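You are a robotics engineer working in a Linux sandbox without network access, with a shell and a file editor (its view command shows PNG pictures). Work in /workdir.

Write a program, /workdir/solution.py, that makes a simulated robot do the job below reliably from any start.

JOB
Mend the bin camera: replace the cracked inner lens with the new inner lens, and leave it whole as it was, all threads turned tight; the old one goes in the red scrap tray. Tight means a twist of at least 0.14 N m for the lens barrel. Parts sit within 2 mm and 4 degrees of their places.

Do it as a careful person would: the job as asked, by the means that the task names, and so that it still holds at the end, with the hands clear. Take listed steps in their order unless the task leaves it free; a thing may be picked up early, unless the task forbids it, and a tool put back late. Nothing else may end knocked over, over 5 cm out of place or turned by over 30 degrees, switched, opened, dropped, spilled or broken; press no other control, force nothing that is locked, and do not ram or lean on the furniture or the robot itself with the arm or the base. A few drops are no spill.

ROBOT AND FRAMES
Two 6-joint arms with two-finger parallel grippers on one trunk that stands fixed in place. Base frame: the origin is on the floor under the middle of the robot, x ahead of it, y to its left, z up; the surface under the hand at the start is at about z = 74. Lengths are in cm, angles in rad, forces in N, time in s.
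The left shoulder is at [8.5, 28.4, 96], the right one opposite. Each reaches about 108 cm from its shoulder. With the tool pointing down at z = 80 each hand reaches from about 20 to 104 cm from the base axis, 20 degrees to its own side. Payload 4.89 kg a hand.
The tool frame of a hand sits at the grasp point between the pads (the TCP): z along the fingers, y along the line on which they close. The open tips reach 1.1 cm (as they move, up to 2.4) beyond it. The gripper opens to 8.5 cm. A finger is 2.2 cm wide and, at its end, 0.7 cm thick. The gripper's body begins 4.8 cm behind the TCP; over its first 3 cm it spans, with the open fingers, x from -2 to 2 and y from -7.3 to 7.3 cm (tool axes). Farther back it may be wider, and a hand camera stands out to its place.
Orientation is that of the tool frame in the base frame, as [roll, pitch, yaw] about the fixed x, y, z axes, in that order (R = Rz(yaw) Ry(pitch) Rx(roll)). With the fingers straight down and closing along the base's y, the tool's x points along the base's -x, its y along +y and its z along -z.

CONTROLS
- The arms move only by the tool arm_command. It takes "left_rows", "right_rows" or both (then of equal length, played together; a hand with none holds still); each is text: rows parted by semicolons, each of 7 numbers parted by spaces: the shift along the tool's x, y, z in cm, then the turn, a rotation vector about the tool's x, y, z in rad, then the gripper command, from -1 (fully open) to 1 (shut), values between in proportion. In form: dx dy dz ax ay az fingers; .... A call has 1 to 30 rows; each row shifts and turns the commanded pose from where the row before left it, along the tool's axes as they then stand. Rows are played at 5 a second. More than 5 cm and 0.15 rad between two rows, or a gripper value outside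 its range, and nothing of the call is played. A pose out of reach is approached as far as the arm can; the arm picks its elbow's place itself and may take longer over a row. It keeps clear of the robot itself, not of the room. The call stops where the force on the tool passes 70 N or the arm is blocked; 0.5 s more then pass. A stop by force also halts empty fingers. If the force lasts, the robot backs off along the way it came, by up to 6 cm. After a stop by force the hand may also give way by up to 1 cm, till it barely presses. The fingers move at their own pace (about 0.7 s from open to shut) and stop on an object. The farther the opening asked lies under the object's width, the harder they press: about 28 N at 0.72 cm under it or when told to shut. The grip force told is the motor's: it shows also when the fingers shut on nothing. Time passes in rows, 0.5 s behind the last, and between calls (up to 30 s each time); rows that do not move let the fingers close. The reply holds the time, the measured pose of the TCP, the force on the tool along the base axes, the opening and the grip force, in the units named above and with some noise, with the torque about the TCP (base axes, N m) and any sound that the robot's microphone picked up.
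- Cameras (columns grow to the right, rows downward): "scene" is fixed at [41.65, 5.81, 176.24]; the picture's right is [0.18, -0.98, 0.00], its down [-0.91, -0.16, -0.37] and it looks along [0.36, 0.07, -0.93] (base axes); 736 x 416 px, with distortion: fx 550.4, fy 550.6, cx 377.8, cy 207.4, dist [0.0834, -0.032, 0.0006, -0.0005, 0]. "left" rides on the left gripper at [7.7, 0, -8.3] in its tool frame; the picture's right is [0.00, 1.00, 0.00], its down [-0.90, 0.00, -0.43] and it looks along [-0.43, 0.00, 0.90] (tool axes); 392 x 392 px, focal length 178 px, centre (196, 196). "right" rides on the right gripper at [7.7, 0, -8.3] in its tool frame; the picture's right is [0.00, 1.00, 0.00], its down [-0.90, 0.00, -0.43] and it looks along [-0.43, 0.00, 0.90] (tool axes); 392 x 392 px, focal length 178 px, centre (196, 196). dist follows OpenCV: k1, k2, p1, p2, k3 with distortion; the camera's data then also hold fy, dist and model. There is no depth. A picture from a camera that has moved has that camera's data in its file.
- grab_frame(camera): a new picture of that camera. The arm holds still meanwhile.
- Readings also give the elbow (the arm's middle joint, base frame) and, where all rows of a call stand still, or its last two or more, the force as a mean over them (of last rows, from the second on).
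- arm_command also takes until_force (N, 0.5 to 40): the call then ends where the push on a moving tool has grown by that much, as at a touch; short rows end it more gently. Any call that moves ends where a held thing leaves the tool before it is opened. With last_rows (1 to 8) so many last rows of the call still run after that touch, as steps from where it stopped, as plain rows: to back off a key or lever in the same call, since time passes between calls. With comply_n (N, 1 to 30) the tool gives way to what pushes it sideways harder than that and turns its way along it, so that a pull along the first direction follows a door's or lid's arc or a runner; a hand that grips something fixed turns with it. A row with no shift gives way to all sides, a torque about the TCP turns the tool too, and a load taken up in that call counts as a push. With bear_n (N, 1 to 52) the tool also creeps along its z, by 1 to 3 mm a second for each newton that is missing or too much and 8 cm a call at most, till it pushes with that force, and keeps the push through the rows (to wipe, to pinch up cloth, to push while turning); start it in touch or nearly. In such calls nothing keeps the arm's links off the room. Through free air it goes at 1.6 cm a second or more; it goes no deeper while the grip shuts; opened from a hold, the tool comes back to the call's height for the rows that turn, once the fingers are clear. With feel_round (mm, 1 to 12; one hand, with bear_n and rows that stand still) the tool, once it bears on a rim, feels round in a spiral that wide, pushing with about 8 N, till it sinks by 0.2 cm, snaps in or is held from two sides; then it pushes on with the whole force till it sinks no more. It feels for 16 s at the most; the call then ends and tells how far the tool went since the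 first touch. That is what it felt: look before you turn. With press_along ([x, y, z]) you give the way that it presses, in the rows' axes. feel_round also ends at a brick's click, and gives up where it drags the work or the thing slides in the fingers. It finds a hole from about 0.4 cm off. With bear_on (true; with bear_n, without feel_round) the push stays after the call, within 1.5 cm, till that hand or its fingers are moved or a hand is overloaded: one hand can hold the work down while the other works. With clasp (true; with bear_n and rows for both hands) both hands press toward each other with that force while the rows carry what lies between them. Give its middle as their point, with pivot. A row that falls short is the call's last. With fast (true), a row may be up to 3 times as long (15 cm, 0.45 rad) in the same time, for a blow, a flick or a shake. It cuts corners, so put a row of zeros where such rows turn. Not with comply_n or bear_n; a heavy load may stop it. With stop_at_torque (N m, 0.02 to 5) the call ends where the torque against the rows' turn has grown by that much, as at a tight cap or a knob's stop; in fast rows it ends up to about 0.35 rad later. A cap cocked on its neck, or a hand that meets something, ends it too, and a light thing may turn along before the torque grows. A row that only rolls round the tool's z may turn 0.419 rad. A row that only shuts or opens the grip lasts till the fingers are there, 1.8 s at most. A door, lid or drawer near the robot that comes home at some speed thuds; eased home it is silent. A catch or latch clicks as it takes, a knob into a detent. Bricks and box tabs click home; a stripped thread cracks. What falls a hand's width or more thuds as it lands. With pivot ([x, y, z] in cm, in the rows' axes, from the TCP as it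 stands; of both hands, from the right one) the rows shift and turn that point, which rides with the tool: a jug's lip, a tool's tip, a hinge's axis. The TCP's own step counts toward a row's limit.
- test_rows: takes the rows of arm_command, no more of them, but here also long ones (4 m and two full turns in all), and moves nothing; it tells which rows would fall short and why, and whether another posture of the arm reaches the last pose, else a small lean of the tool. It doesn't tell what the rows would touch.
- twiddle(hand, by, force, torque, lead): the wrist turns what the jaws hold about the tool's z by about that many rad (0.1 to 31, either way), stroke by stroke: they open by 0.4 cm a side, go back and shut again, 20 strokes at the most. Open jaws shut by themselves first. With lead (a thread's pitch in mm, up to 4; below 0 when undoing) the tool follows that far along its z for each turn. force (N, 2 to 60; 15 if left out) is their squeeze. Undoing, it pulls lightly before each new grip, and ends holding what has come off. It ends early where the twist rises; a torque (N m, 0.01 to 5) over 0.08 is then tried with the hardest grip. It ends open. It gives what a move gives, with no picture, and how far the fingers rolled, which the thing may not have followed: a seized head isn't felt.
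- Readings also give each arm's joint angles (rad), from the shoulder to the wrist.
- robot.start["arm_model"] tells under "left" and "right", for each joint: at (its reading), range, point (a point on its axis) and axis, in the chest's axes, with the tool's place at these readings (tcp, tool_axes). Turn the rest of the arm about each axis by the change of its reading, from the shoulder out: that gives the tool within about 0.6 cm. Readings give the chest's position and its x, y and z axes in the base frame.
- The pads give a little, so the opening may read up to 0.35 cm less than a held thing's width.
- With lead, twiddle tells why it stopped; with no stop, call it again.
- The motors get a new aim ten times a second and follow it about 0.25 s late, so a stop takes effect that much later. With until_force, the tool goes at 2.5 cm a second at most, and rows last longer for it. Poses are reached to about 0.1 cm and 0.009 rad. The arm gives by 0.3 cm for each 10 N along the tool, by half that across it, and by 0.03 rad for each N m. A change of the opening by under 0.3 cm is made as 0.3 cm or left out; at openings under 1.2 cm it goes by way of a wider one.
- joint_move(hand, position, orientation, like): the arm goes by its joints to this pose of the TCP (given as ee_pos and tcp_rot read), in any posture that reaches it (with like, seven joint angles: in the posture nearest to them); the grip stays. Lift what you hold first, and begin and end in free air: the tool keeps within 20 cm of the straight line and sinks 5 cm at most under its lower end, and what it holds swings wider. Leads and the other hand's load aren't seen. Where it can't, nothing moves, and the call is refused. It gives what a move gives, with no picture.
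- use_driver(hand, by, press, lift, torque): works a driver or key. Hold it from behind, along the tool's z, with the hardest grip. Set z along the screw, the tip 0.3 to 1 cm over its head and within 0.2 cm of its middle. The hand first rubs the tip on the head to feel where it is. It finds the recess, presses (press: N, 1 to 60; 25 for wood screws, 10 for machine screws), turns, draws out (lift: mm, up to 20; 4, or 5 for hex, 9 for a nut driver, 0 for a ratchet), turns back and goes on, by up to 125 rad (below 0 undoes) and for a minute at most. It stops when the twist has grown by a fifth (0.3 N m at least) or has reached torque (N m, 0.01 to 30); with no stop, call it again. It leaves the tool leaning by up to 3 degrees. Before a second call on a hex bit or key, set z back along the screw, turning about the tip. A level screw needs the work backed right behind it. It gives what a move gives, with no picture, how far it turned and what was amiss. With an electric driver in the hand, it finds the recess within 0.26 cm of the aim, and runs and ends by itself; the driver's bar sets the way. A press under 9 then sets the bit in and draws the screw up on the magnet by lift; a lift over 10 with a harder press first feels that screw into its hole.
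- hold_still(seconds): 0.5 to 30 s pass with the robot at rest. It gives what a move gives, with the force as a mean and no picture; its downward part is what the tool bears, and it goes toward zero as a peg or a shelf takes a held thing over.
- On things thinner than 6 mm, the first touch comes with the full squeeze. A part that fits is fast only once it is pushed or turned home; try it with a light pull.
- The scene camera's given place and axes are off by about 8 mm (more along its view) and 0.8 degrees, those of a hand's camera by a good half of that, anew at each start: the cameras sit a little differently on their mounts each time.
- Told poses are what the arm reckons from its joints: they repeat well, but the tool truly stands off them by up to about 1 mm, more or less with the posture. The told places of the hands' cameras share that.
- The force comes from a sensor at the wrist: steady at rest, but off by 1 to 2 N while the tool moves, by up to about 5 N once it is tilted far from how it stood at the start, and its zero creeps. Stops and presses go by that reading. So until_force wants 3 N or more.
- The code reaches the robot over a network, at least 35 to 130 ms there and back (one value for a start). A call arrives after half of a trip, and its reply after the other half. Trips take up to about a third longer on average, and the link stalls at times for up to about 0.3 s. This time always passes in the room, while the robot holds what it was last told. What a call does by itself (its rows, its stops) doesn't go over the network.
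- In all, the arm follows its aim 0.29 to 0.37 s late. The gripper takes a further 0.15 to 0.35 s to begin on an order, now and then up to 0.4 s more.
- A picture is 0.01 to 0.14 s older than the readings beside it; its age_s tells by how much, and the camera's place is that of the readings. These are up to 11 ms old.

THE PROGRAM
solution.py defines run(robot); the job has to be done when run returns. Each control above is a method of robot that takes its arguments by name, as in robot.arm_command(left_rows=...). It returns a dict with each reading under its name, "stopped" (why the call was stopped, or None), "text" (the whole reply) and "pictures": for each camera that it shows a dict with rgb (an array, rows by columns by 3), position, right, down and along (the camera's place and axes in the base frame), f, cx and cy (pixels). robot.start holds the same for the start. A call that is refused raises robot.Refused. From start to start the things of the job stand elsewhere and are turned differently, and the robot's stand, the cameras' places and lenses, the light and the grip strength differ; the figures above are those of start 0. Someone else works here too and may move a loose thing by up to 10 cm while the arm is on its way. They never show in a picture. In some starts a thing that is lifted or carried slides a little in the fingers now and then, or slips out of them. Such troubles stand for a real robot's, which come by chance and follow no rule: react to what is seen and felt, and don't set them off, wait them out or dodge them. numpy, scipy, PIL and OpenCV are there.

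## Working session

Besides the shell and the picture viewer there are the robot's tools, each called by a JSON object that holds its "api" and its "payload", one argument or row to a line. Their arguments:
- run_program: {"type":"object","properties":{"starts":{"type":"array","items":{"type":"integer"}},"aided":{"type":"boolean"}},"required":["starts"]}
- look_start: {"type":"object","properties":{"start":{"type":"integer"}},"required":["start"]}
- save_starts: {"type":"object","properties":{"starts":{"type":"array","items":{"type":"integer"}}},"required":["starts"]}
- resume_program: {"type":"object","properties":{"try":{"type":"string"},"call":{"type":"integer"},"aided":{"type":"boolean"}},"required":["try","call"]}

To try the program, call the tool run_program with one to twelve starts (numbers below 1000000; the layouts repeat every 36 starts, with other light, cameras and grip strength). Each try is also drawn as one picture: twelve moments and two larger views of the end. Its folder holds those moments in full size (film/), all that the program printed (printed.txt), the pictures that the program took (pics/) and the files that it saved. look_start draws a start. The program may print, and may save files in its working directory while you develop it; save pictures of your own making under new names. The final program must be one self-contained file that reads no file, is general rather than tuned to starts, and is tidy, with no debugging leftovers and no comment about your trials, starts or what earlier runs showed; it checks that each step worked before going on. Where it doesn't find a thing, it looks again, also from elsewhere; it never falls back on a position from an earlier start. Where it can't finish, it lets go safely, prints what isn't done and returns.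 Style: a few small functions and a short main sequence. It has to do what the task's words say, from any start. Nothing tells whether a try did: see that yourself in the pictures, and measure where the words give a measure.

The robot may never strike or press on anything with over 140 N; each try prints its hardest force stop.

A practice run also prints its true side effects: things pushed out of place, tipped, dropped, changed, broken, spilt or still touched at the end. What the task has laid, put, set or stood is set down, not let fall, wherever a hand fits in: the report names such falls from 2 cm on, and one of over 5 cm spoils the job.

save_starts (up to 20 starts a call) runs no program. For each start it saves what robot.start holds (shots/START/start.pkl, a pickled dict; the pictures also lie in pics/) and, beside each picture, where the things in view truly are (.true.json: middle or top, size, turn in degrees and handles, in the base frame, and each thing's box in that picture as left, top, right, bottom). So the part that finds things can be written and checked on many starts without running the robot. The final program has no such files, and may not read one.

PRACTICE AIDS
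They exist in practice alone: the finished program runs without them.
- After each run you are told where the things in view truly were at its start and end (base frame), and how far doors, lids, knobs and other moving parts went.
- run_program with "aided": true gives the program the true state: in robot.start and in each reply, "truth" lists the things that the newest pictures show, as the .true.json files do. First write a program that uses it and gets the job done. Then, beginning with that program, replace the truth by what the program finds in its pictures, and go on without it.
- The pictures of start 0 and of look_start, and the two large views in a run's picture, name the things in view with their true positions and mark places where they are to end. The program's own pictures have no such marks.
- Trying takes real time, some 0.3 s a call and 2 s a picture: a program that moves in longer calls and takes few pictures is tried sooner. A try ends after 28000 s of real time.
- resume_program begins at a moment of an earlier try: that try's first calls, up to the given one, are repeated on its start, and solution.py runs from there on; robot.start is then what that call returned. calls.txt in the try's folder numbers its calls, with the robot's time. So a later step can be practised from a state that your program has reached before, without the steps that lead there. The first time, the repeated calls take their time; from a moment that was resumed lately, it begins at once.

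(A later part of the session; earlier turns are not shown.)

View /workdir/pics/v.png

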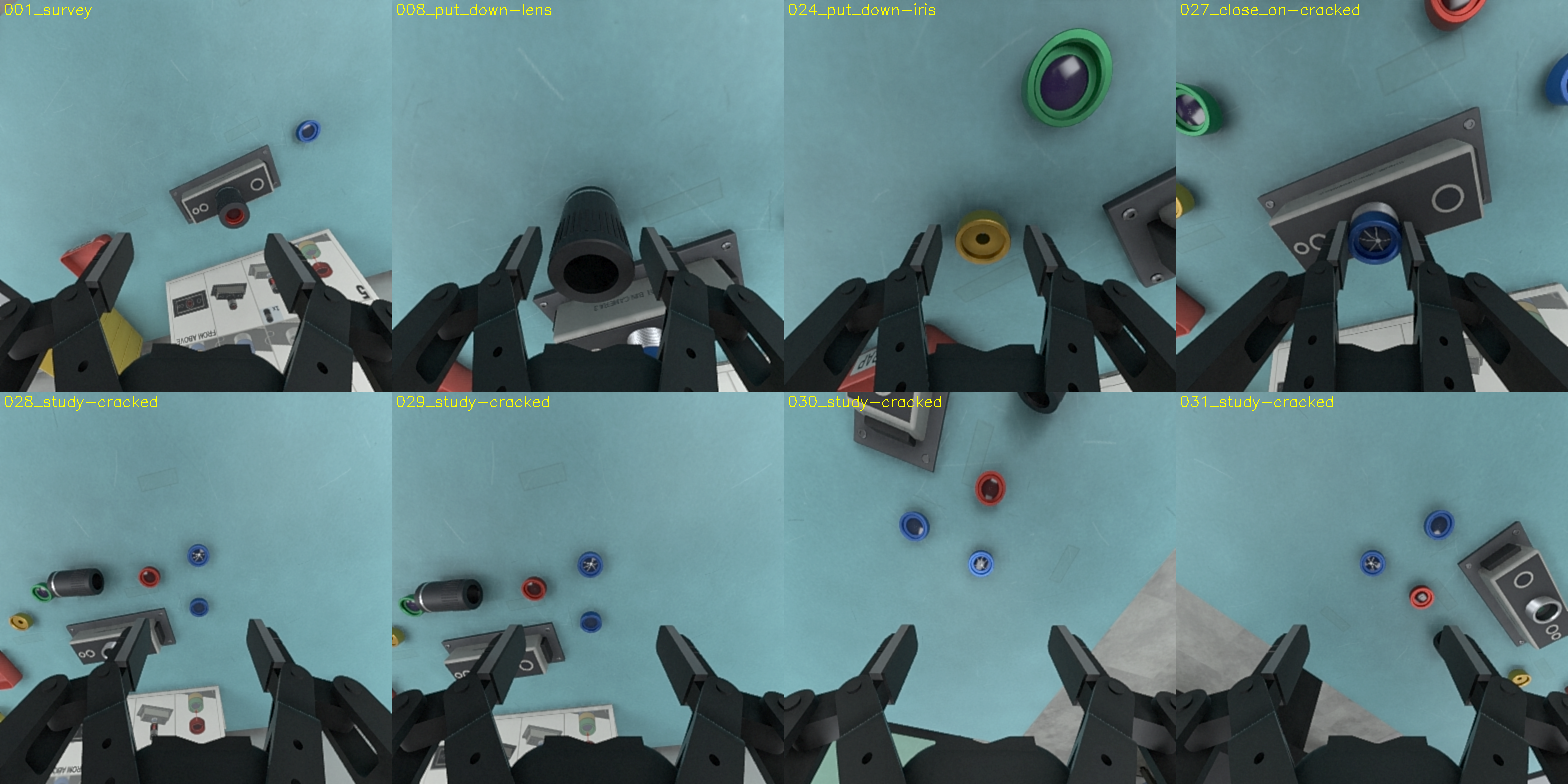

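View /workdir/runs/033_start1094/film.png

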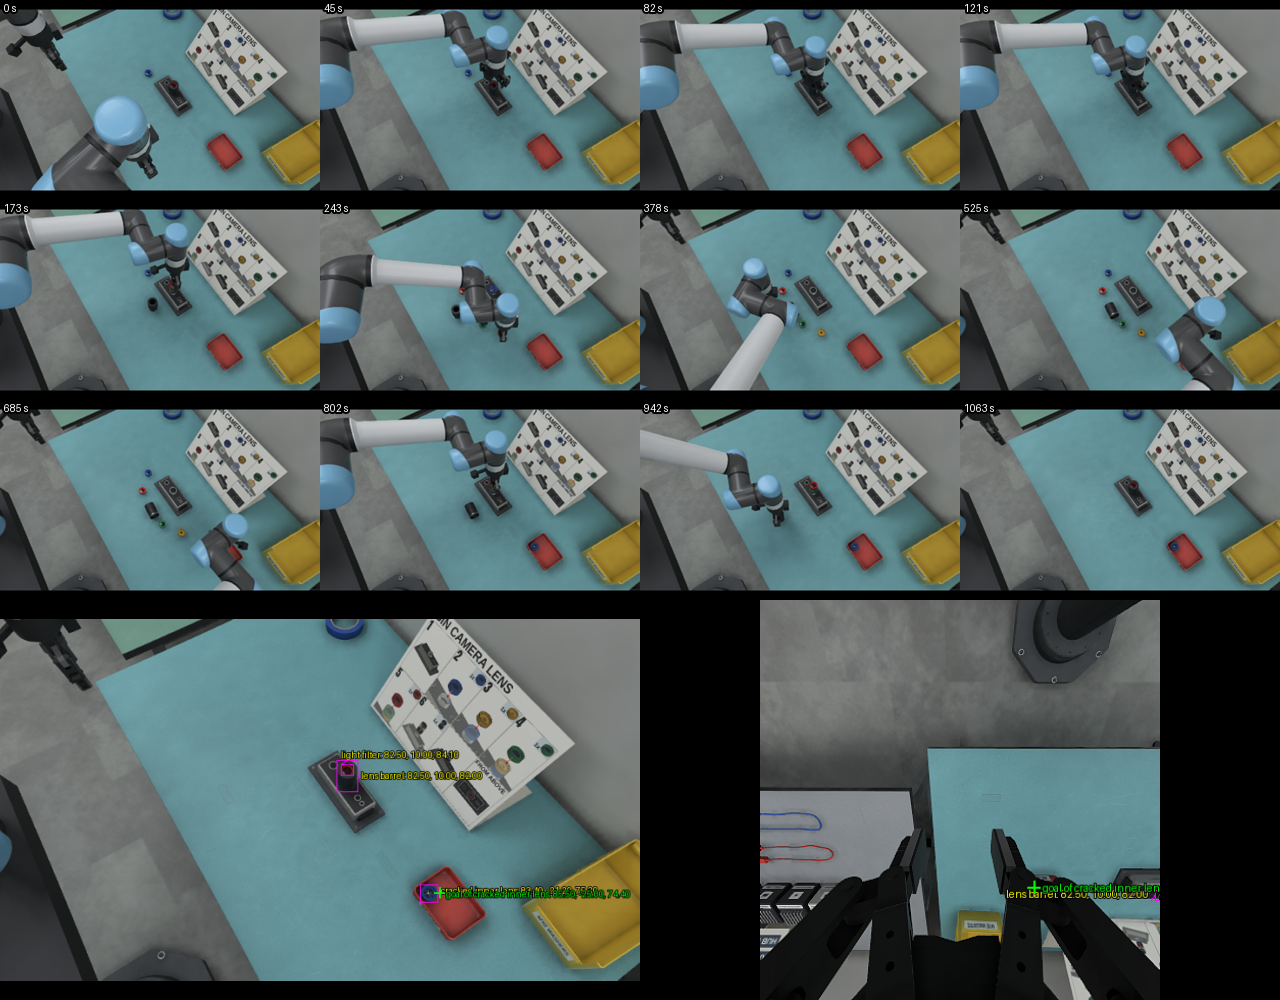

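```bash
cd /workdir && cat src/b_move.py && cat src/c_bench.py
```

```text
# ---------------------------------------------------------------- moving

def attitude(yaw, tilt=0.0):
    """The tool's axes: fingers down, turned by yaw, the camera's side raised by tilt."""
    return Rotation.from_euler("ZY", [yaw, np.pi + tilt]).as_matrix()


def wrap(angle):
    return (angle + np.pi) % (2 * np.pi) - np.pi


def line(start, goal, step, turn=0.12):
    """Poses from one to another, no more than a step and a turn apart."""
    change = goal - start
    return np.linspace(start, goal, int(max(np.linalg.norm(change[:3]) / step, np.linalg.norm(change[3:]) / turn)) + 2)


class Hand:
    """One arm. Its pose is told as x, y, z, yaw, tilt."""

    def __init__(self, robot, side):
        self.robot, self.side, self.reply = robot, side, robot.start
        self.root = np.array(robot.start["arm_model"][side]["point"][0][:2])
        self.opening, self.mount, self.length = 8.5, np.zeros(6), 81.4
        self.eye = self.rot.T @ (robot.start["pictures"][side]["position"] - self.pos)
        self.at = self.measured(0.0)
        self.aim = self.pos, self.rot

    def read(self, name):
        return np.array(self.reply[f"{self.side}_{name}"], float)

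    @property
    def pos(self):
        return self.read("ee_pos")

    @property
    def rot(self):
        return Rotation.from_euler("xyz", self.read("tcp_rot")).as_matrix()

    @property
    def calibrated(self):
        return self.mount.any()

    def measured(self, near_yaw):
        rot = self.rot
        yaw = near_yaw + wrap(np.arctan2(-rot[0, 1], rot[1, 1]) - near_yaw)
        return np.r_[self.pos, yaw, np.arctan2(rot[2, 0], -rot[2, 2])]

    def bearing(self, place):
        """The yaw at which the wrist is in the middle of its range over this place."""
        return np.arctan2(*(place[:2] - self.root)[::-1])

    def ceiling(self, place, yaw=0.0, tilt=0.0):
        """How high the tool gets over this place; 0 if it is out of reach."""
        along = attitude(yaw, tilt)[:, 2]
        wrist = place[:2] - 24.2 * along[:2] - self.root
        lean = np.arctan2(along[:2] @ wrist / np.linalg.norm(wrist), -along[2])
        span = np.sqrt(max(wrist @ wrist - 13.4 ** 2, 0)) - 10 * np.cos(lean)
        if not 20 < span < self.length:
            return 0.0
        return 96 + np.sqrt(self.length ** 2 - span ** 2) + 10 * np.sin(lean) + 24.2 * along[2]

    def reaches(self, place):
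        return self.ceiling(place) > TABLE + 13

    def nearest(self, place, least=lambda spot: 0.0):
        """This place, or the nearest one at its height that the downward tool reaches, and the least height over it."""
        spots = place + np.outer(np.linspace(0, 0.6, 120), np.r_[self.root - place[:2], 0.0])
        return next((spot for spot in spots if self.ceiling(spot) > max(place[2], least(spot))), place)

    def look(self):
        """A picture, with the camera's place reckoned from the tool's so that both share one error."""
        picture = self.robot.grab_frame(camera=self.side)["pictures"][self.side]
        return View({**picture, "position": self.pos + self.rot @ self.eye}, self.mount)

    def abandon(self, reason):
        """Give up a move, and go on from where the arm really is."""
        self.at, self.aim = self.measured(self.bearing(self.pos)), (self.pos, self.rot)
        raise Mishap(reason)

    def play(self, path, **options):
        rows = []
        for pose in path:
            (pos, rot), self.aim = self.aim, (pose[:3], attitude(*pose[3:]))
            turn = Rotation.from_matrix(rot.T @ self.aim[1]).as_rotvec()
            rows.append([*rot.T @ (pose[:3] - pos), *turn, 1 - self.opening / 4.25])
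        text = ";".join(" ".join(f"{value:.6f}" for value in row) for row in rows)
        self.reply = self.robot.arm_command(**{f"{self.side}_rows": text}, **options)
        if "out of reach" in self.reply["text"]:
            self.length -= 0.5
            self.abandon(f"the {self.side} arm fell short of a pose")
        return self.reply["stopped"]

    def move(self, pos=None, z=None, yaw=None, tilt=None, via=(), step=3.0, turn=0.12, rest=0, **options):
        """Go to a pose, straight or by way of others; what is left out stays. Gives the reason for a stop."""
        start, goal = self.at, self.at.copy()
        for index, value in ((slice(3), pos), (2, z), (3, yaw), (4, tilt)):
            if value is not None:
                goal[index] = value
        change, path = goal - start, [start]
        for pose in (*via, goal, *[goal] * rest):
            path.extend(line(path[-1], pose, step, turn)[1:])
        for first in range(0, len(path), 30):
            stop = self.play(path[first:first + 30], **options)
            if stop:
                weighted = change * (1, 1, 1, 100, 100)
                done = (self.measured(start[3] + change[3] / 2) - start) @ weighted
                self.at = start + change * np.clip(done / (change @ weighted + 1e-9), 0, 1)
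                self.aim = self.at[:3], attitude(*self.at[3:])
                return stop
        self.at = goal
        return None

    def fly(self, **goal):
        """A move through free air, after which the commanded pose is checked against the arm's."""
        stop = self.move(**goal)
        pos, rot = self.aim
        shift, turn = self.pos - pos, Rotation.from_matrix(rot.T @ self.rot).as_rotvec()
        if stop or np.linalg.norm(shift) > 1.5 or np.linalg.norm(turn) > 0.1:
            self.abandon(stop or f"the {self.side} arm is not where it was sent")
        gain = 1.0 if np.linalg.norm(shift) > 0.3 else 0.6
        self.aim = pos + gain * shift, rot @ Rotation.from_rotvec(0.4 * turn).as_matrix()

    def rise(self, by, step=3.0):
        """Go straight up by so much, or as far as the arm reaches."""
        spare = self.ceiling(self.at, *self.at[3:]) - self.at[2]
        self.fly(z=self.at[2] + np.clip(spare, 0, by), step=step)

    def grip(self, opening):
        """Open or shut the fingers; gives the width that they stop at."""
        self.opening = opening
        self.play([self.at, self.at])
        return float(self.read("grip_width"))

    def hull(self):
        """Points that bound the hand and its camera's line of sight, in the tool's axes."""
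        half = max(self.opening, 4.6) / 2
        corners = [(x, y, z) for z, xs, ys in (
            (2.3, (-1.1, 1.1), (half, half + 0.8)), (0.0, (-1.4, 1.4), (half + 2.2,)),
            (-1.5, (-2, 2), (half + 4.0,)), (-4.8, (-3, 0, 3), (2, 4, 7.3)),
            (-3.0, (4.5,), (0.5,)), (-6.0, (-5.5, 4.5), (0, 2.5)), (-6.5, (7, 8.6, 10.2), (1.5,)),
            (-12.0, (-5, 0, 5), (0, 4.5)), (-18.0, (-5, 5), (0, 4.5)), (-24.0, (-7, 7), (0, 7)),
        ) for x in xs for y in ys]
        return np.vstack([corners, np.multiply(corners, (1, -1, 1))])


# ---------------------------------------------------------------- the bench

class Part:
    """A round loose part, and where it was last seen."""

    def __init__(self, name, colour, shape=RING):
        self.name, self.colour, self.shape = name, colour, shape
        self.radius, self.half = shape[0]
        self.slide = 1.2 + 0.7 * self.half  # the room to leave under it, as it may slide in the fingers
        self.centre, self.axis = None, UP
        self.known = True  # whether the way it lies is known
        self.fitted = False  # whether it is in its place on the camera
        self.hold = None  # its centre and axis in the tool's axes, while it is held

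    @property
    def upright(self):
        """Whether it is known to stand flat on its foot; a part that may lean on something never is."""
        return self.known and np.array_equal(self.axis, UP)

    @property
    def looks(self):
        """The colour and shape to look for; a standing barrel is best told by its mouth."""
        if self.shape is BARREL and self.upright:
            return ("red", THROAT) if self.fitted else ("hollow", MOUTH)
        return self.colour, self.shape

    @property
    def top(self):
        return self.centre[2] + self.drop(-self.axis)

    def drop(self, axis):
        """How far it reaches below its centre with its axis lying so."""
        return -solid(self.shape, np.zeros(3), axis)[:, 2].min()


def box_gap(points, centre, yaw, half):
    """How far points on the level lie outside a box; below 0 inside it."""
    turn = np.array([[np.cos(yaw), -np.sin(yaw)], [np.sin(yaw), np.cos(yaw)]])
    past = abs((points - centre[:2]) @ turn) - half[:2]
    return np.linalg.norm(np.maximum(past, 0), axis=-1) + np.minimum(past.max(axis=-1), 0)


def box_points(centre, yaw, half, height, count=9):
    """Points round the edge of a box at that height."""
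    side = np.linspace(-1, 1, count)
    unit = np.array([p for s in side for p in ((s, -1), (s, 1), (-1, s), (1, s))]) * half[:2]
    turn = np.array([[np.cos(yaw), np.sin(yaw)], [-np.sin(yaw), np.cos(yaw)]])
    return np.column_stack([centre[:2] + unit @ turn, np.full(len(unit), height)])


class Bench:
    """What stands where: the camera, the tray, the parts, and where the table is bare."""

    CELLS = np.moveaxis(np.mgrid[25:130, -80:81], 0, -1).astype(float)

    def __init__(self, parts):
        self.parts = parts
        self.body = self.tray = None  # each a centre and a yaw
        self.bare = np.zeros(self.CELLS.shape[:2], bool)
        self.depth = None

    def note(self, view):
        """Add the bare table in a view to the map, and work out how deep the rest is."""
        spots = np.dstack([self.CELLS, np.full(self.bare.shape, TABLE)])
        seen = view.sample(view.table, view.project(spots)) > 0.99
        distance = np.linalg.norm(view.frame()[0] - spots[seen].mean(axis=0)) if seen.any() else 0
        self.bare |= ndimage.minimum_filter(seen, 1 + 2 * int(distance / 45))
        clear = self.bare.copy()
        for centre, yaw, size in self.boxes():
            clear |= box_gap(self.CELLS, centre, yaw, size) < (3 if size[0] > 5 else 0.7)
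        labels = ndimage.label(~clear)[0]
        clear |= np.bincount(labels.ravel())[labels] < 28
        self.depth = ndimage.distance_transform_edt(~clear) - ndimage.distance_transform_edt(clear)

    def boxes(self, without=None):
        found = [(*self.body, size) for size in (PLATE, HOUSING, SOCKET) if self.body]
        if self.tray:
            found.append((*self.tray, TRAY))
        for part in self.parts:
            if part is not without and part.centre is not None and part.hold is None:
                reach = part.radius if part.upright else np.hypot(part.radius, part.half)
                found.append((part.centre, 0, (reach, reach, part.top)))
        return found

    def unknown(self, points):
        """How deep points lie in the ground that was never seen bare."""
        cells = np.moveaxis(points - self.CELLS[0, 0], -1, 0)
        return ndimage.map_coordinates(self.depth, cells, order=1, cval=10.0)

    def height(self, points, margin, without=None):
        """The height of what stands at these points or within the margin of them."""
        top = TABLE + np.clip(3 * (self.unknown(points) + margin), 0, 27)
        for centre, yaw, size in self.boxes(without):
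            top = np.where(box_gap(points, centre, yaw, size) < margin, np.maximum(top, size[2]), top)
        return top

    def support(self, place):
        """The height of the flat top under a place."""
        tops = [size[2] for size in (PLATE, HOUSING) if box_gap(place[:2], *self.body, size) < 0]
        if self.tray and box_gap(place[:2], *self.tray, TRAY) < 0:
            tops.append(TRAY_FLOOR)
        return max(tops, default=TABLE)

    def on_camera(self, part, within):
        """Whether a part is so near the socket's axis, and higher than the housing."""
        return np.linalg.norm(part.centre[:2] - self.body[0]) < within and part.top > HOUSING[2]

    def lie(self, part, sightings, unsure):
        """How a part lies, by its outlines; with nothing to lean on, flat is likeliest. Gives what fit gives."""
        tries = []
        for guess in (UP, -UP, *(np.array([np.cos(a), np.sin(a), 0]) for a in np.arange(6) * np.pi / 3)):
            free = miss, centre, axis, _ = fit(sightings, part.shape, part.centre, guess, 3.0, 0.4, unsure)
            tries.append((miss + 0.25 + 0.3 * min(abs(centre[2] - part.drop(axis) - self.support(centre)), 0.6), free))
            if guess[2] and self.height(centre[None, :2], part.radius + 1.3, part)[0] == TABLE:
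                flat = fit(sightings, part.shape, np.r_[centre[:2], TABLE + part.half], guess, mount=unsure)
                tries.append((flat[0], flat))
        miss, centre, axis, mount = min(tries, key=lambda entry: entry[0] - 0.03 * entry[1][2][2])[1]
        return miss, centre, barrel_axis(sightings, centre, axis) if part.shape is BARREL else axis, mount

    def headroom(self, hull, place, yaw, tilt=0.0, margin=1.5, without=None):
        """The least height of the tool over this place at which the hull clears everything."""
        points = hull @ attitude(yaw, tilt).T
        return np.max(self.height(place[:2] + points[:, :2], margin, without) - points[:, 2])

    def squeeze(self, hull, place, yaw, tilt=0.0, without=None):
        """How badly the hull fits in at this pose; 0 if there is room all round."""
        cost = sum(weight * np.clip(self.headroom(hull, place, yaw, tilt, margin, without) - place[2], 0, 3)
                   for margin, weight in ((0.1, 9), (0.8, 3), (2.0, 1), (3.5, 0.3)))
        if self.tray:  # both fingers have to keep to the same side of its wall
            tips = place + hull[hull[:, 2] > 2] @ attitude(yaw, tilt).T
            side = np.sign(box_gap(place[:2], *self.tray, TRAY))
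            cost += 30 * max(1.0 - (side * box_gap(tips[:, :2], *self.tray, TRAY)).min(), 0)
        return cost

    def spot(self, hands, part, room):
        """A bare place near the camera and off the table's edge that these hands reach, with room all round."""
        gap = -self.depth
        for centre, yaw, size in self.boxes(part):
            gap = np.minimum(gap, box_gap(self.CELLS, centre, yaw, size))
        inward = self.CELLS[..., 0] - np.percentile(self.CELLS[self.bare, 0], 1)
        cost = (np.linalg.norm(self.CELLS - self.body[0] + (12, 0), axis=-1)
                + 6 * np.maximum(room - gap, 0) + 2 * np.maximum(24 - inward, 0))
        for index in np.argsort(cost, axis=None):
            cell = self.CELLS.reshape(-1, 2)[index]
            if all(hand.ceiling(cell) > TABLE + 28 for hand in hands):
                return cell
        raise Stuck("there is no room to put a part down")


def find_body(views):
    """The bin camera's centre and yaw: a red mouth over a dark box on the bare table."""
    best, found = 1.2, None
    for view in views:
        dark = ~view.table & (view.bright < 0.8)
        for place, size, hull in view.patches("red", BARREL_HOME + MOUTH[0, 1]):
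            for yaw in np.arange(0, np.pi, 0.04) if 1.5 < size < 4.2 else ():
                top = [box_points(place, yaw, (6.5, 1.5), HOUSING[2]), box_points(place, yaw, (9.7, 3.7), PLATE[2])]
                rim = [box_points(place, yaw, np.add(PLATE, gap), TABLE) for gap in (1.0, 2.5)]
                score = (view.sample(dark, view.project(np.vstack(top))).mean()
                         + view.sample(view.table, view.project(np.vstack(rim))).mean())
                if score > best:
                    best, found = score, (place[:2], yaw)
    return found


def find_tray(view):
    """The red tray's centre and yaw, if it is seen whole: it covers the same ground at its rim and at its foot."""
    for _, size, hull in view.patches("red", TRAY[2]):
        rim, foot = (view.at_height(hull, height)[:, :2].astype(np.float32) for height in (TRAY[2], TABLE))
        area, ground = cv2.intersectConvexConvex(rim, foot) if 10 < size < 20 else (0, None)
        if area > 80:
            centre, sides, turn = cv2.minAreaRect(ground)
            if 11 < max(sides) < 16 and 8.5 < min(sides) < 13:
                return np.array(centre), np.radians(turn + 90 * (sides[1] > sides[0]))
    return None
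```

```bash
cd /workdir && cat src/d_job.py
```

```text
# ---------------------------------------------------------------- the job

class Job:
    """One hand works at a time, while the other waits at its side."""

    def __init__(self, robot):
        self.robot = robot
        self.hands = [Hand(robot, "left"), Hand(robot, "right")]
        self.hand = self.main = self.hands[0]
        self.barrel = Part("lens barrel", "black", BARREL)
        self.old, self.new = Part("cracked lens", "blue"), Part("new lens", "blue")
        self.rings = [Part("iris ring", "yellow"), Part("outer lens", "green"), Part("light filter", "red")]
        self.bench = Bench([self.barrel, self.old, self.new, *self.rings])

    # Getting about

    def nearer(self, place):
        return min(self.hands, key=lambda hand: np.linalg.norm(hand.root - place[:2]))

    def use(self, place, wanted=None):
        """Work on with the wanted hand if it reaches the place, else with the nearer one."""
        wanted = wanted or self.main
        chosen = wanted if wanted.reaches(place) else self.nearer(place)
        self.park([hand for hand in self.hands if hand is not chosen])
        self.hand = chosen
        return chosen

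    def park(self, hands):
        for self.hand in hands:
            place = np.r_[self.hand.root + (39, 6 * np.sign(self.hand.root[1])), TABLE + 31]
            if np.linalg.norm(self.hand.at[:3] - place) > 1:
                self.travel(place, 0.0)

    def travel(self, place, yaw, tilt=0.0, load=None):
        """Go up, across and down to a place, or to as near over it as is clear. A load is kept low."""
        hand, hull = self.hand, self.hand.hull()
        way = line(hand.at, np.r_[place, yaw, tilt], 2.5)
        room, ride, slope = 1.5, 7.5, 0.0
        if load:
            hull = np.vstack([hull, solid(load.shape, *load.hold)])
            room, ride, slope = load.slide, load.slide + 2.0, 3.0
            way[1:-1, 2] = way[:, 2].min()
        needs = np.array([self.bench.headroom(hull, pose, *pose[3:]) + room for pose in way])
        needs[-1] = end = max(needs[-1], place[2])
        if np.linalg.norm(way[-1, :2] - way[0, :2]) > 5:
            needs = np.maximum(needs, TABLE + ride + hull[:, 2].max())
        for row, pose in enumerate(way):
            apart = np.maximum(abs(np.arange(len(way)) - row) - 1, 0)
            pose[2] = max(pose[2], min(max(needs - slope * apart), hand.ceiling(pose, *pose[3:])))
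        if way[0, 2] > hand.at[2] + 0.1:
            hand.fly(z=way[0, 2], step=1.5)
        hand.fly(pos=way[-1, :3], yaw=yaw, tilt=tilt, via=way[1:-1], step=4.0)
        if end < way[-1, 2] - 0.1:
            hand.fly(z=end)

    # Finding things

    def look(self, place=None, turn=0.0):
        """A picture by the working hand, from where it is or from as near a place as it can turn round."""
        hand, hull = self.hand, self.hand.hull()
        if place is not None:
            place = hand.nearest(place, lambda spot: max(self.bench.headroom(hull, spot, yaw) for yaw in range(6)))
            self.travel(place, hand.bearing(place) + turn)
        view = hand.look()
        self.bench.note(view)
        return view

    def views(self, near=None):
        """Pictures from more and more places, for finding what is missing."""
        lookouts = [np.array([x, y]) for x in (75.0, 50.0) for y in (0.0, 30.0, -30.0)]
        for place in [near, None, *lookouts][near is None:]:
            if place is None:
                self.park(self.hands)
                yield View(self.robot.grab_frame(camera="scene")["pictures"]["scene"])
                continue
            for turn in (0.0, 2.1, -2.1):
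                self.use(place)
                yield self.look(np.r_[place[:2], TABLE + 22], turn)

    def sight(self, view, part, within=15.0):
        """Where the patch that is most likely the part puts it, and its outline; or None."""
        (colour, shape), bench = part.looks, self.bench
        middle = part.centre + shape[:, 1].mean() * part.axis
        small, large = 2 * shape[0, 0], np.hypot(2 * shape[0, 0], np.ptp(shape[:, 1]))
        alike = [solid(1.5 * twin.shape, twin.centre, twin.axis) for twin in bench.parts
                 if twin is not part and twin.colour == part.colour and twin.centre is not None]
        if colour == "black":
            alike += [np.vstack([box_points(*bench.body, np.add(size, 0.3), size[2]) for size in (PLATE, HOUSING)])]
        expected = [solid(1.1 * shape, part.centre, part.axis)] if part.known else []
        best = within, None
        for place, size, hull in view.patches(colour, middle[2], view.cover(alike) & ~view.cover(expected)):
            away = np.linalg.norm(place - middle)
            if not 0.7 * small < size < (1.3 if part.known else 2.0) * large:
                continue
            if away > 2 and (view.around(view.paper, hull) > 0.6 or bench.unknown(place[None, :2])[0] > 5
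                             or part is not self.old and bench.support(place) == TRAY_FLOOR):
                continue
            cost = away + 2 * abs(size - np.clip(size, small, large))
            if away > 2 and not part.known:
                cost += 0.4 * within * view.around(~view.table, hull)
            if cost < best[0]:
                best = cost, (place - middle + part.centre, (view, view.edges(colour, hull)))
        return best[1]

    def locate(self, view, part, within=15.0, tolerance=GOOD_FIT):
        """Whether a view shows the part lying the way it did; if so, its place is noted."""
        seen = self.sight(view, part, within)
        if not seen:
            return False
        miss, centre, _, _ = fit([seen[1]], part.looks[1], seen[0], part.axis)
        if miss < tolerance:
            part.centre = centre
        return miss < tolerance

    def recheck(self, part):
        """Look at a part again; gives how far it is from its known place."""
        before = part.centre
        if self.locate(self.look(), part):
            return np.linalg.norm(part.centre - before)
        part.known = False
        return np.inf

    def circle(self, part, heights):
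        """The part's outlines from all round, with the tool so high over its middle; none if it hides."""
        sightings = []
        self.hand.grip(8.5)
        for turn, height in zip((0.0, 2.1, -2.1, 0.0), heights):
            if height < heights[0] and not sightings:
                break
            view = self.look(part.centre + height * UP, turn)
            seen, tray = self.sight(view, part), find_tray(view)
            if tray and np.linalg.norm(tray[0] - part.centre[:2]) < 15:
                self.bench.tray = tray
            if seen:
                part.centre = seen[0]
                sightings.append(seen[1])
        return sightings if len(sightings) >= len(heights) - 1 else []

    def calibrate(self, part):
        """Find how the hand's camera sits on its mount, and just where an upright part stands."""
        sightings = self.circle(part, np.array([8.0, 3.0, 3.0, 0.0]) + GRASP)
        if sightings:
            miss, centre, _, mount = fit(sightings, part.looks[1], part.centre, UP, mount=1.0)
            if miss < 0.7 * GOOD_FIT:
                part.centre, self.hand.mount = centre, self.hand.mount + mount
                return
        part.known = False
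        raise Mishap(f"the {part.name} is not to be seen clearly")

    def examine(self, part):
        """Look at a part from all round, from high up and then from near, to tell how it lies."""
        hand = self.use(part.centre)
        for height in np.array([14.0, 4.0]) + 2 * part.half:
            sightings = self.circle(part, [height] * 3)
            if not sightings:
                return
            miss, part.centre, part.axis, mount = self.bench.lie(part, sightings, not hand.calibrated)
        if miss < GOOD_FIT * (1.6 if part is self.barrel else 1):
            part.known, hand.mount = True, hand.mount + mount

    def study(self, part):
        """Search for a part, beginning where it was last, till it is known how it lies."""
        part.known = part.fitted = False
        last = np.r_[part.centre[:2], TABLE + part.radius]
        for view in self.views(last):
            part.centre = last
            seen = self.sight(view, part, 200.0)
            if seen:
                part.centre = seen[0]
                self.examine(part)
            if part.known:
                return
        raise Stuck(f"the {part.name} is nowhere to be seen")

    def survey(self):
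        """Find the camera, the tray and the new lens."""
        bench = self.bench
        views = [View(self.robot.start["pictures"][camera]) for camera in ("left", "right", "scene")]
        for view in views:
            bench.note(view)
        bench.body = find_body(views) or first(find_body([view]) for view in self.views())
        if not bench.body:
            raise Stuck("the bin camera is nowhere to be seen")
        self.main = self.nearer(bench.body[0])
        self.use(bench.body[0])
        views.insert(0, self.look(np.r_[bench.body[0] - (8, 0), TABLE + 26]))
        bench.body = find_body(views[:1]) or bench.body
        for part in (self.old, *self.rings, self.barrel):
            part.centre, part.known, part.fitted = self.home(part), True, True
        bench.tray = first(map(find_tray, views))
        self.calibrate(self.barrel)
        self.set_axis(self.barrel.centre[:2])
        self.find_new_lens(views)

    def find_new_lens(self, views):
        """Find the new lens roughly in these views, and then closely, so that it is never taken for the old."""
        lens = self.new
        lens.centre, lens.axis, lens.known = np.r_[self.bench.body[0], TABLE + lens.half], UP, True
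        closer = (self.look(lens.centre + 16 * UP, turn) for turn in (0.0, 2.1, -2.1))
        if not (any(self.locate(view, lens, 60.0, 0.2 * GOOD_FIT) for view in views)
                and any(self.locate(view, lens, 5.0, 0.3 * GOOD_FIT) for view in closer)):
            self.study(lens)

    def set_axis(self, place):
        """Take this place for the axis of the camera's socket and of all that is fitted on it."""
        self.bench.body = place, self.bench.body[1]
        for part in self.bench.parts:
            if part.fitted:
                part.centre = self.home(part)

    def home(self, part):
        """Where a part's centre belongs."""
        level = self.rings.index(part) + 1 if part in self.rings else 0
        return np.r_[self.bench.body[0], BARREL_HOME if part is self.barrel else LENS_HOME + level * RING_PITCH]

    # Handling

    def roomiest(self, poses, part=None):
        """Of some (place, yaw, tilt, dislike), the pose in reach that leaves the hand most room."""
        hand, hull, rated = self.hand, self.hand.hull(), []
        for place, yaw, tilt, dislike in poses:
            lift = hand.ceiling(place, yaw, tilt) - place[2]
            if lift > 4 and abs(yaw - hand.bearing(place)) < 2.9:
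                cost = self.bench.squeeze(hull, place, yaw, tilt, part) + dislike + 3 * max(7 - lift, 0)
                rated.append((cost, (place, yaw, tilt)))
        if not rated:
            raise Stuck("a part lies out of reach")
        return min(rated, key=lambda entry: entry[0])[1]

    def grasp(self, part, blocked):
        """The place, yaw and tilt at which to take a part: away from blocked yaws, and so that it can be stood up."""
        bearing, lying = self.hand.bearing(part.centre), abs(part.axis[2]) < 0.7
        if lying:  # across it, or else by its ends
            toward = np.arctan2(-part.axis[1], -part.axis[0]) - bearing
            ways = [(wrap(toward + n * np.pi / 2), 0.0, dislike) for n, dislike in enumerate((0, 3, 1, 3))]
        else:
            ways = [(turn, 0.0, 0.03 * abs(turn) + 2 * (part.axis[2] < 0)) for turn in np.linspace(-2.8, 2.8, 29)]
            ways += [(turn, LOW_TILT, 0.0) for turn in SIDEWAYS if part.axis[2] < 0]
        if self.hand.ceiling(part.centre) < TABLE + 16:  # far off, the hand has to lean outward
            ways += [(turn, np.sign(abs(turn) - 1) * tilt, 4 + tilt)
                     for turn in (-2.8, -2.4, -0.5, 0.0, 0.5, 2.4, 2.8) for tilt in (0.15, 0.3, 0.45, 0.6)]
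        poses = []
        for turn, tilt, dislike in ways:
            axes, point, depth = attitude(bearing + turn, tilt), part.centre, 1.1 if tilt else 1.7 if lying else GRASP
            if lying and part is self.barrel and abs(axes[:, 1] @ part.axis) < 0.3:
                point, depth = point + 1.8 * part.axis, 1.1
            place = point - depth * axes[:, 2]
            place[2] = max(place[2], part.centre[2] - part.drop(part.axis) + 2.8)
            dislike += sum(8 * np.cos(bearing + turn - yaw) ** 4 for yaw in blocked)
            poses.append((place, bearing + turn, tilt, dislike))
        return self.roomiest(poses, part)

    def approach(self, part, wanted):
        """Bring a hand's open fingers round a part, following it if it is moved, and closer if they touch."""
        blocked = []
        for play in (2.8, 2.4, 1.8, 1.2):
            if not part.upright:
                self.study(part)
            hand = self.use(part.centre, wanted)
            if part.upright and not hand.calibrated:
                self.calibrate(part)
            hand.grip(2 * part.radius + play)
            place, yaw, tilt = self.grasp(part, blocked)
            if part is self.barrel and abs(attitude(yaw)[:, 1] @ part.axis) > 0.3:
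                hand.grip(8.5)
            offset = place - part.centre
            self.travel(hand.nearest(place + 4 * UP), yaw)
            if part.upright and self.recheck(part) > 1.0:
                continue
            self.travel(part.centre + offset + 3 * UP, yaw, tilt)
            if hand.move(pos=part.centre + offset, step=0.5, until_force=5):
                part.known = False
                blocked.append(yaw)
            elif tilt or not part.upright or not 0.8 < self.recheck(part) < np.inf:
                return hand.fly(pos=part.centre + offset)
            hand.rise(5)
        raise Mishap(f"the {part.name} could not be got between the fingers")

    def close_on(self, part):
        """Shut the fingers and note how the part sits in them."""
        hand, square = self.hand, part.upright and not self.hand.at[4]
        opening, width = hand.opening, hand.grip(0.0)
        extra = width - 2 * part.radius
        if width < 1.2 or 0.15 < extra < 1.5 or square and (abs(extra) > 0.4 or self.recheck(part) > 1.0):
            part.known = False
            hand.grip(opening)
            raise Mishap(f"the fingers did not close on the {part.name} alone")
        part.hold, part.fitted = (hand.rot.T @ (part.centre - hand.pos), hand.rot.T @ part.axis), False

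    def check_hold(self, part):
        """See how the held part sits: one that has slid down seems to have come nearer the camera."""
        hand, hold = self.hand, part.hold[0]
        self.check_grip(part)
        part.centre = hand.pos + hand.rot @ hold
        if self.recheck(part) > 0.8:
            raise Mishap(f"the {part.name} has slid too far in the fingers")
        seen = hand.rot.T @ (part.centre - hand.pos)
        hold[2] += (seen[0] - hold[0]) * (hold[2] - part.half - hand.eye[2]) / (hand.eye[0] - seen[0])

    def check_grip(self, part):
        if self.hand.read("grip_width") < 1.2:
            raise Mishap(f"the {part.name} slipped out")

    def let_go(self, part):
        hand = self.hand
        part.centre, part.axis, part.hold = hand.pos + hand.rot @ part.hold[0], hand.rot @ part.hold[1], None
        hand.grip(min(max(2 * part.radius, hand.read("grip_width")) + 2.0, 8.5))

    def put_down(self, part, place, tilt=0.0):
        """Set the held part down there by touch, with the hand at that tilt."""
        hand, support = self.hand, self.bench.support(place)
        poses = []
        for turn in SIDEWAYS if tilt or not part.upright else (0.0, *SIDEWAYS):
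            offset, axis = (attitude(hand.bearing(place) + turn, tilt) @ vector for vector in part.hold)
            goal = np.r_[place, support + part.drop(axis)] - offset
            poses.append((goal, hand.bearing(place) + turn, tilt, 0.01 * len(poses)))
        goal, yaw, _ = self.roomiest(poses)
        self.travel(goal + part.slide * UP, yaw, 0.0, part)
        if tilt:
            self.travel(goal + part.slide * UP, yaw, tilt, part)
        touched = hand.move(z=goal[2] - 0.6, step=0.2, until_force=3)
        self.check_grip(part)
        part.known = bool(part.upright and not tilt and touched and abs(hand.pos[2] - goal[2]) < 1.0)
        self.let_go(part)
        if part.known:
            part.centre[2], part.axis = support + part.half, UP
            self.recheck(part)
        hand.rise(2 * part.half + 2)
        if tilt:
            hand.fly(tilt=0.0)

    def fetch(self, part, wanted):
        """Get a part upright into the wanted hand, standing it up and handing it over by way of the table."""
        for _ in range(8):
            self.approach(part, wanted)
            self.close_on(part)
            tilt, (x, y, z) = self.hand.at[4], part.hold[1]
            if self.hand is wanted and part.upright and not tilt:
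                return
            if not part.upright and abs(y) < 0.35 and -0.7 < np.arctan2(x, -z) < 2.7:
                tilt = np.clip(np.arctan2(x, -z), LOW_TILT, HIGH_TILT + 0.35 * (part is self.barrel and not tilt))
            room = 7 if part.upright and not tilt else 15
            self.put_down(part, self.bench.spot([self.hand, wanted], part, room), tilt)
        raise Stuck(f"the {part.name} cannot be stood upright")

    def set_aside(self, part):
        if part.hold is None:
            self.fetch(part, self.main)
        self.put_down(part, self.bench.spot([self.main], part, 7))

    def lower_on(self, part, goal, yaw):
        """Lower the held part over the camera till it bears at the goal, feeling round if it does not."""
        hand, axes = self.hand, attitude(yaw)
        clear, step = (6.7, 0.25) if part is self.barrel else (0.9, 0.1)
        self.travel(goal - axes @ part.hold[0] + clear * UP, yaw, 0.0, part)
        for dx, dy in ((0, 0), (1, 0), (-1, 0), (0, 1), (0, -1), (2, 0), (-2, 0)):
            self.check_hold(part)
            aim = goal + axes @ ((0.1 * dx, 0.1 * dy, 0) - part.hold[0])
            hand.fly(pos=(*aim[:2], hand.at[2]))
            hand.fly(z=aim[2] + clear, step=0.5)
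            if hand.move(z=aim[2] - 0.5, step=step, until_force=4) and hand.pos[2] < aim[2] + 0.15:
                return self.check_grip(part)
            hand.fly(z=aim[2] + clear + 0.4, step=0.5)
        raise Mishap(f"the {part.name} does not go into its place")

    # The steps

    def unscrew(self):
        barrel, home = self.barrel, self.home(self.barrel)
        hand = self.use(home)
        start, end = hand.bearing(home) + np.array([-STROKE, STROKE]) / 2
        hand.grip(7.4)
        self.travel(home + (GRASP + 4) * UP, start)
        if hand.move(pos=home + GRASP * UP, step=0.5, until_force=5):
            raise Mishap("something is in the way round the barrel")
        for stroke in range(10):
            if abs(hand.grip(0.0) - 2 * barrel.radius) > 0.4:
                raise Mishap("the fingers missed the barrel")
            hand.move(yaw=end, turn=0.4 if stroke else 0.12, stop_at_torque=0.25 if stroke else 0.5)
            z = hand.at[2]
            if stroke >= 4 and not hand.move(z=z + 0.5, step=0.1, until_force=5):
                barrel.hold, barrel.fitted = (GRASP * UP, -UP), False
                hand.rise(7.5, step=1.0)
                return self.check_hold(barrel)
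            hand.move(z=z)
            hand.grip(5.6)
            hand.fly(yaw=start, turn=0.4)
            hand.fly(pos=(*home[:2], min(z + THREAD_PITCH * STROKE / (2 * np.pi), home[2] + GRASP + 0.45)))
        raise Mishap("the barrel does not come off")

    def take_off_barrel(self):
        if self.barrel.fitted:
            self.unscrew()
        if self.bench.on_camera(self.barrel, 9):
            self.set_aside(self.barrel)

    def take_off_rings(self):
        if self.rings[-1].fitted:
            self.use(self.bench.body[0])
            self.calibrate(self.rings[-1])
            self.set_axis((self.rings[-1].centre[:2] + self.bench.body[0]) / 2)
        for ring in reversed(self.rings):
            if self.bench.on_camera(ring, 9):
                self.set_aside(ring)

    def in_tray(self, lens):
        """Whether a new look shows the tray, and the lens well inside it."""
        bench = self.bench
        view = self.look(np.r_[bench.tray[0], TABLE + 14])
        bench.tray, seen = find_tray(view), self.sight(view, lens)
        lens.known = bool(bench.tray and seen and box_gap(seen[0][:2], *bench.tray, TRAY) < -1)
        return lens.known

    def lay_in_tray(self, lens):
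        """Carry the held lens to the tray, following the tray if it is moved, and set it down there."""
        bench = self.bench
        for _ in range(4):
            before = bench.tray[0]
            self.travel(self.hand.nearest(np.r_[before, TABLE + 14]), self.hand.bearing(before), 0.0, lens)
            bench.tray = find_tray(self.look())
            if not bench.tray or not self.hand.reaches(bench.tray[0]):
                raise Mishap("the scrap tray has been moved")
            if np.linalg.norm(bench.tray[0] - before) < 2:
                break
        self.put_down(lens, bench.tray[0])
        if not self.in_tray(lens):
            raise Mishap("the cracked lens is not in the tray")

    def scrap(self):
        """Lay the cracked lens in the tray. Where it has slipped in and the fingers do not fit, it stays."""
        bench, lens = self.bench, self.old
        bench.tray = bench.tray or first(map(find_tray, self.views()))
        if not bench.tray:
            raise Stuck("the scrap tray is nowhere to be seen")
        try:
            self.fetch(lens, self.main if self.main.reaches(bench.tray[0]) else self.nearer(bench.tray[0]))
        except Mishap:
            if lens.hold is None and bench.support(lens.centre) == TRAY_FLOOR and self.in_tray(lens):
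                return
            raise
        if not cracked(self.look(), lens.centre):
            self.old, self.new = self.new, self.old
            self.old.name, self.new.name = self.new.name, self.old.name
            raise Mishap("the lens that was taken up is not the cracked one")
        self.lay_in_tray(lens)

    def seat(self, ring):
        self.fetch(ring, self.main)
        home = self.home(ring)
        self.lower_on(ring, home, self.main.bearing(home))
        self.let_go(ring)
        ring.centre, ring.axis = home, UP
        ring.known = ring.fitted = self.recheck(ring) < 0.2
        if not ring.fitted:
            raise Mishap(f"the {ring.name} is not in its seat")

    def screw_on(self):
        barrel, home, hand = self.barrel, self.home(self.barrel), self.main
        start, end = hand.bearing(home) + np.array([STROKE, -STROKE]) / 2
        self.fetch(barrel, hand)
        self.lower_on(barrel, home + 0.5 * UP, start)
        self.let_go(barrel)
        barrel.centre, barrel.axis, barrel.fitted = home + 0.4 * UP, UP, True
        for _ in range(9):
            idle = hand.read("moment")[2]
            hand.grip(0.0)
            hand.move(z=hand.at[2] - 0.08)
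            if hand.move(yaw=end, turn=0.2, stop_at_torque=0.1):
                break
            hand.grip(5.6)
            hand.fly(yaw=start, turn=0.4)
            hand.fly(pos=(*home[:2], hand.at[2]))
        for _ in range(12):
            if hand.read("moment")[2] - idle > TIGHT:
                break
            hand.move(yaw=hand.at[3] - 0.05, rest=2)
        twist = hand.read("moment")[2] - idle
        hand.grip(7.0)
        barrel.centre = home
        if twist < TIGHT or self.recheck(barrel) > 0.3:
            raise Mishap("the barrel is not home and tight")

    def build(self):
        """Fit what is missing of the stack, from the bottom up, and then the barrel."""
        self.take_off_barrel()
        for ring in (self.new, *self.rings):
            if not ring.fitted:
                self.seat(ring)
        self.screw_on()

    # When things go wrong

    def free_hand(self):
        """Set down what is still held; note as lost what is not."""
        hand = self.hand
        for part in self.bench.parts:
            if part.hold is not None:
                part.known = False
                if hand.grip(0.0) > 1.2:
                    self.put_down(part, self.bench.spot([hand], part, 7), hand.at[4])
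                else:
                    self.let_go(part)
        hand.grip(max(hand.opening, 6.5))
        hand.rise(5)

    def in_place(self, part):
        """Whether a part is in its place on the camera, as seen from two sides."""
        home = self.home(part)
        hand = self.use(home)
        for turn in (1.4, -1.4):
            part.centre, part.axis, part.known = home, UP, True
            part.fitted = True
            self.travel(hand.nearest(home + (2 * part.half + 3) * UP), hand.bearing(home) + turn)
            if self.recheck(part) > (0.8 if part is self.barrel else 0.2):
                part.known = part.fitted = False
                return False
        part.centre = home
        return True

    def take_stock(self):
        """From the top of the stack down, see what is still in place and where the rest has got to."""
        for part in (self.barrel, *self.rings[::-1], self.old, self.new):
            if (part.fitted or not part.known and self.bench.on_camera(part, 2)) and self.in_place(part):
                return
            if not part.known:
                self.study(part)
            if self.bench.on_camera(part, 3):
                return

    def persist(self, step):
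        """Do a step; after a mishap, set things straight and try it again."""
        trouble = None
        for _ in range(10):
            try:
                if trouble:
                    self.free_hand()
                if trouble and self.main.calibrated:
                    self.take_stock()
                return step()
            except Mishap as mishap:
                trouble = mishap
        raise Stuck(str(trouble))

    def withdraw(self):
        for _ in range(3):
            try:
                self.free_hand()
                return self.park(self.hands)
            except (Mishap, Stuck, self.robot.Refused) as reason:
                print(f"The hands are not clear yet: {reason}.")


def first(found):
    return next(filter(None, found), None)


def run(robot):
    job = Job(robot)
    steps = [("finding the parts", job.survey),
             ("taking off the barrel", job.take_off_barrel),
             ("taking off the rings", job.take_off_rings),
             ("scrapping the cracked lens", job.scrap),
             ("fitting the new lens, the rings and the barrel", job.build)]
    try:
        while steps:
            job.persist(steps[0][1])
            steps.pop(0)
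        print("The new lens is fitted, the barrel is tight and the cracked lens is in the tray.")
    except (Stuck, robot.Refused) as reason:
        print(f"Stopped: {reason}. Not done: {'; '.join(name for name, _ in steps)}.")
    job.withdraw()
```

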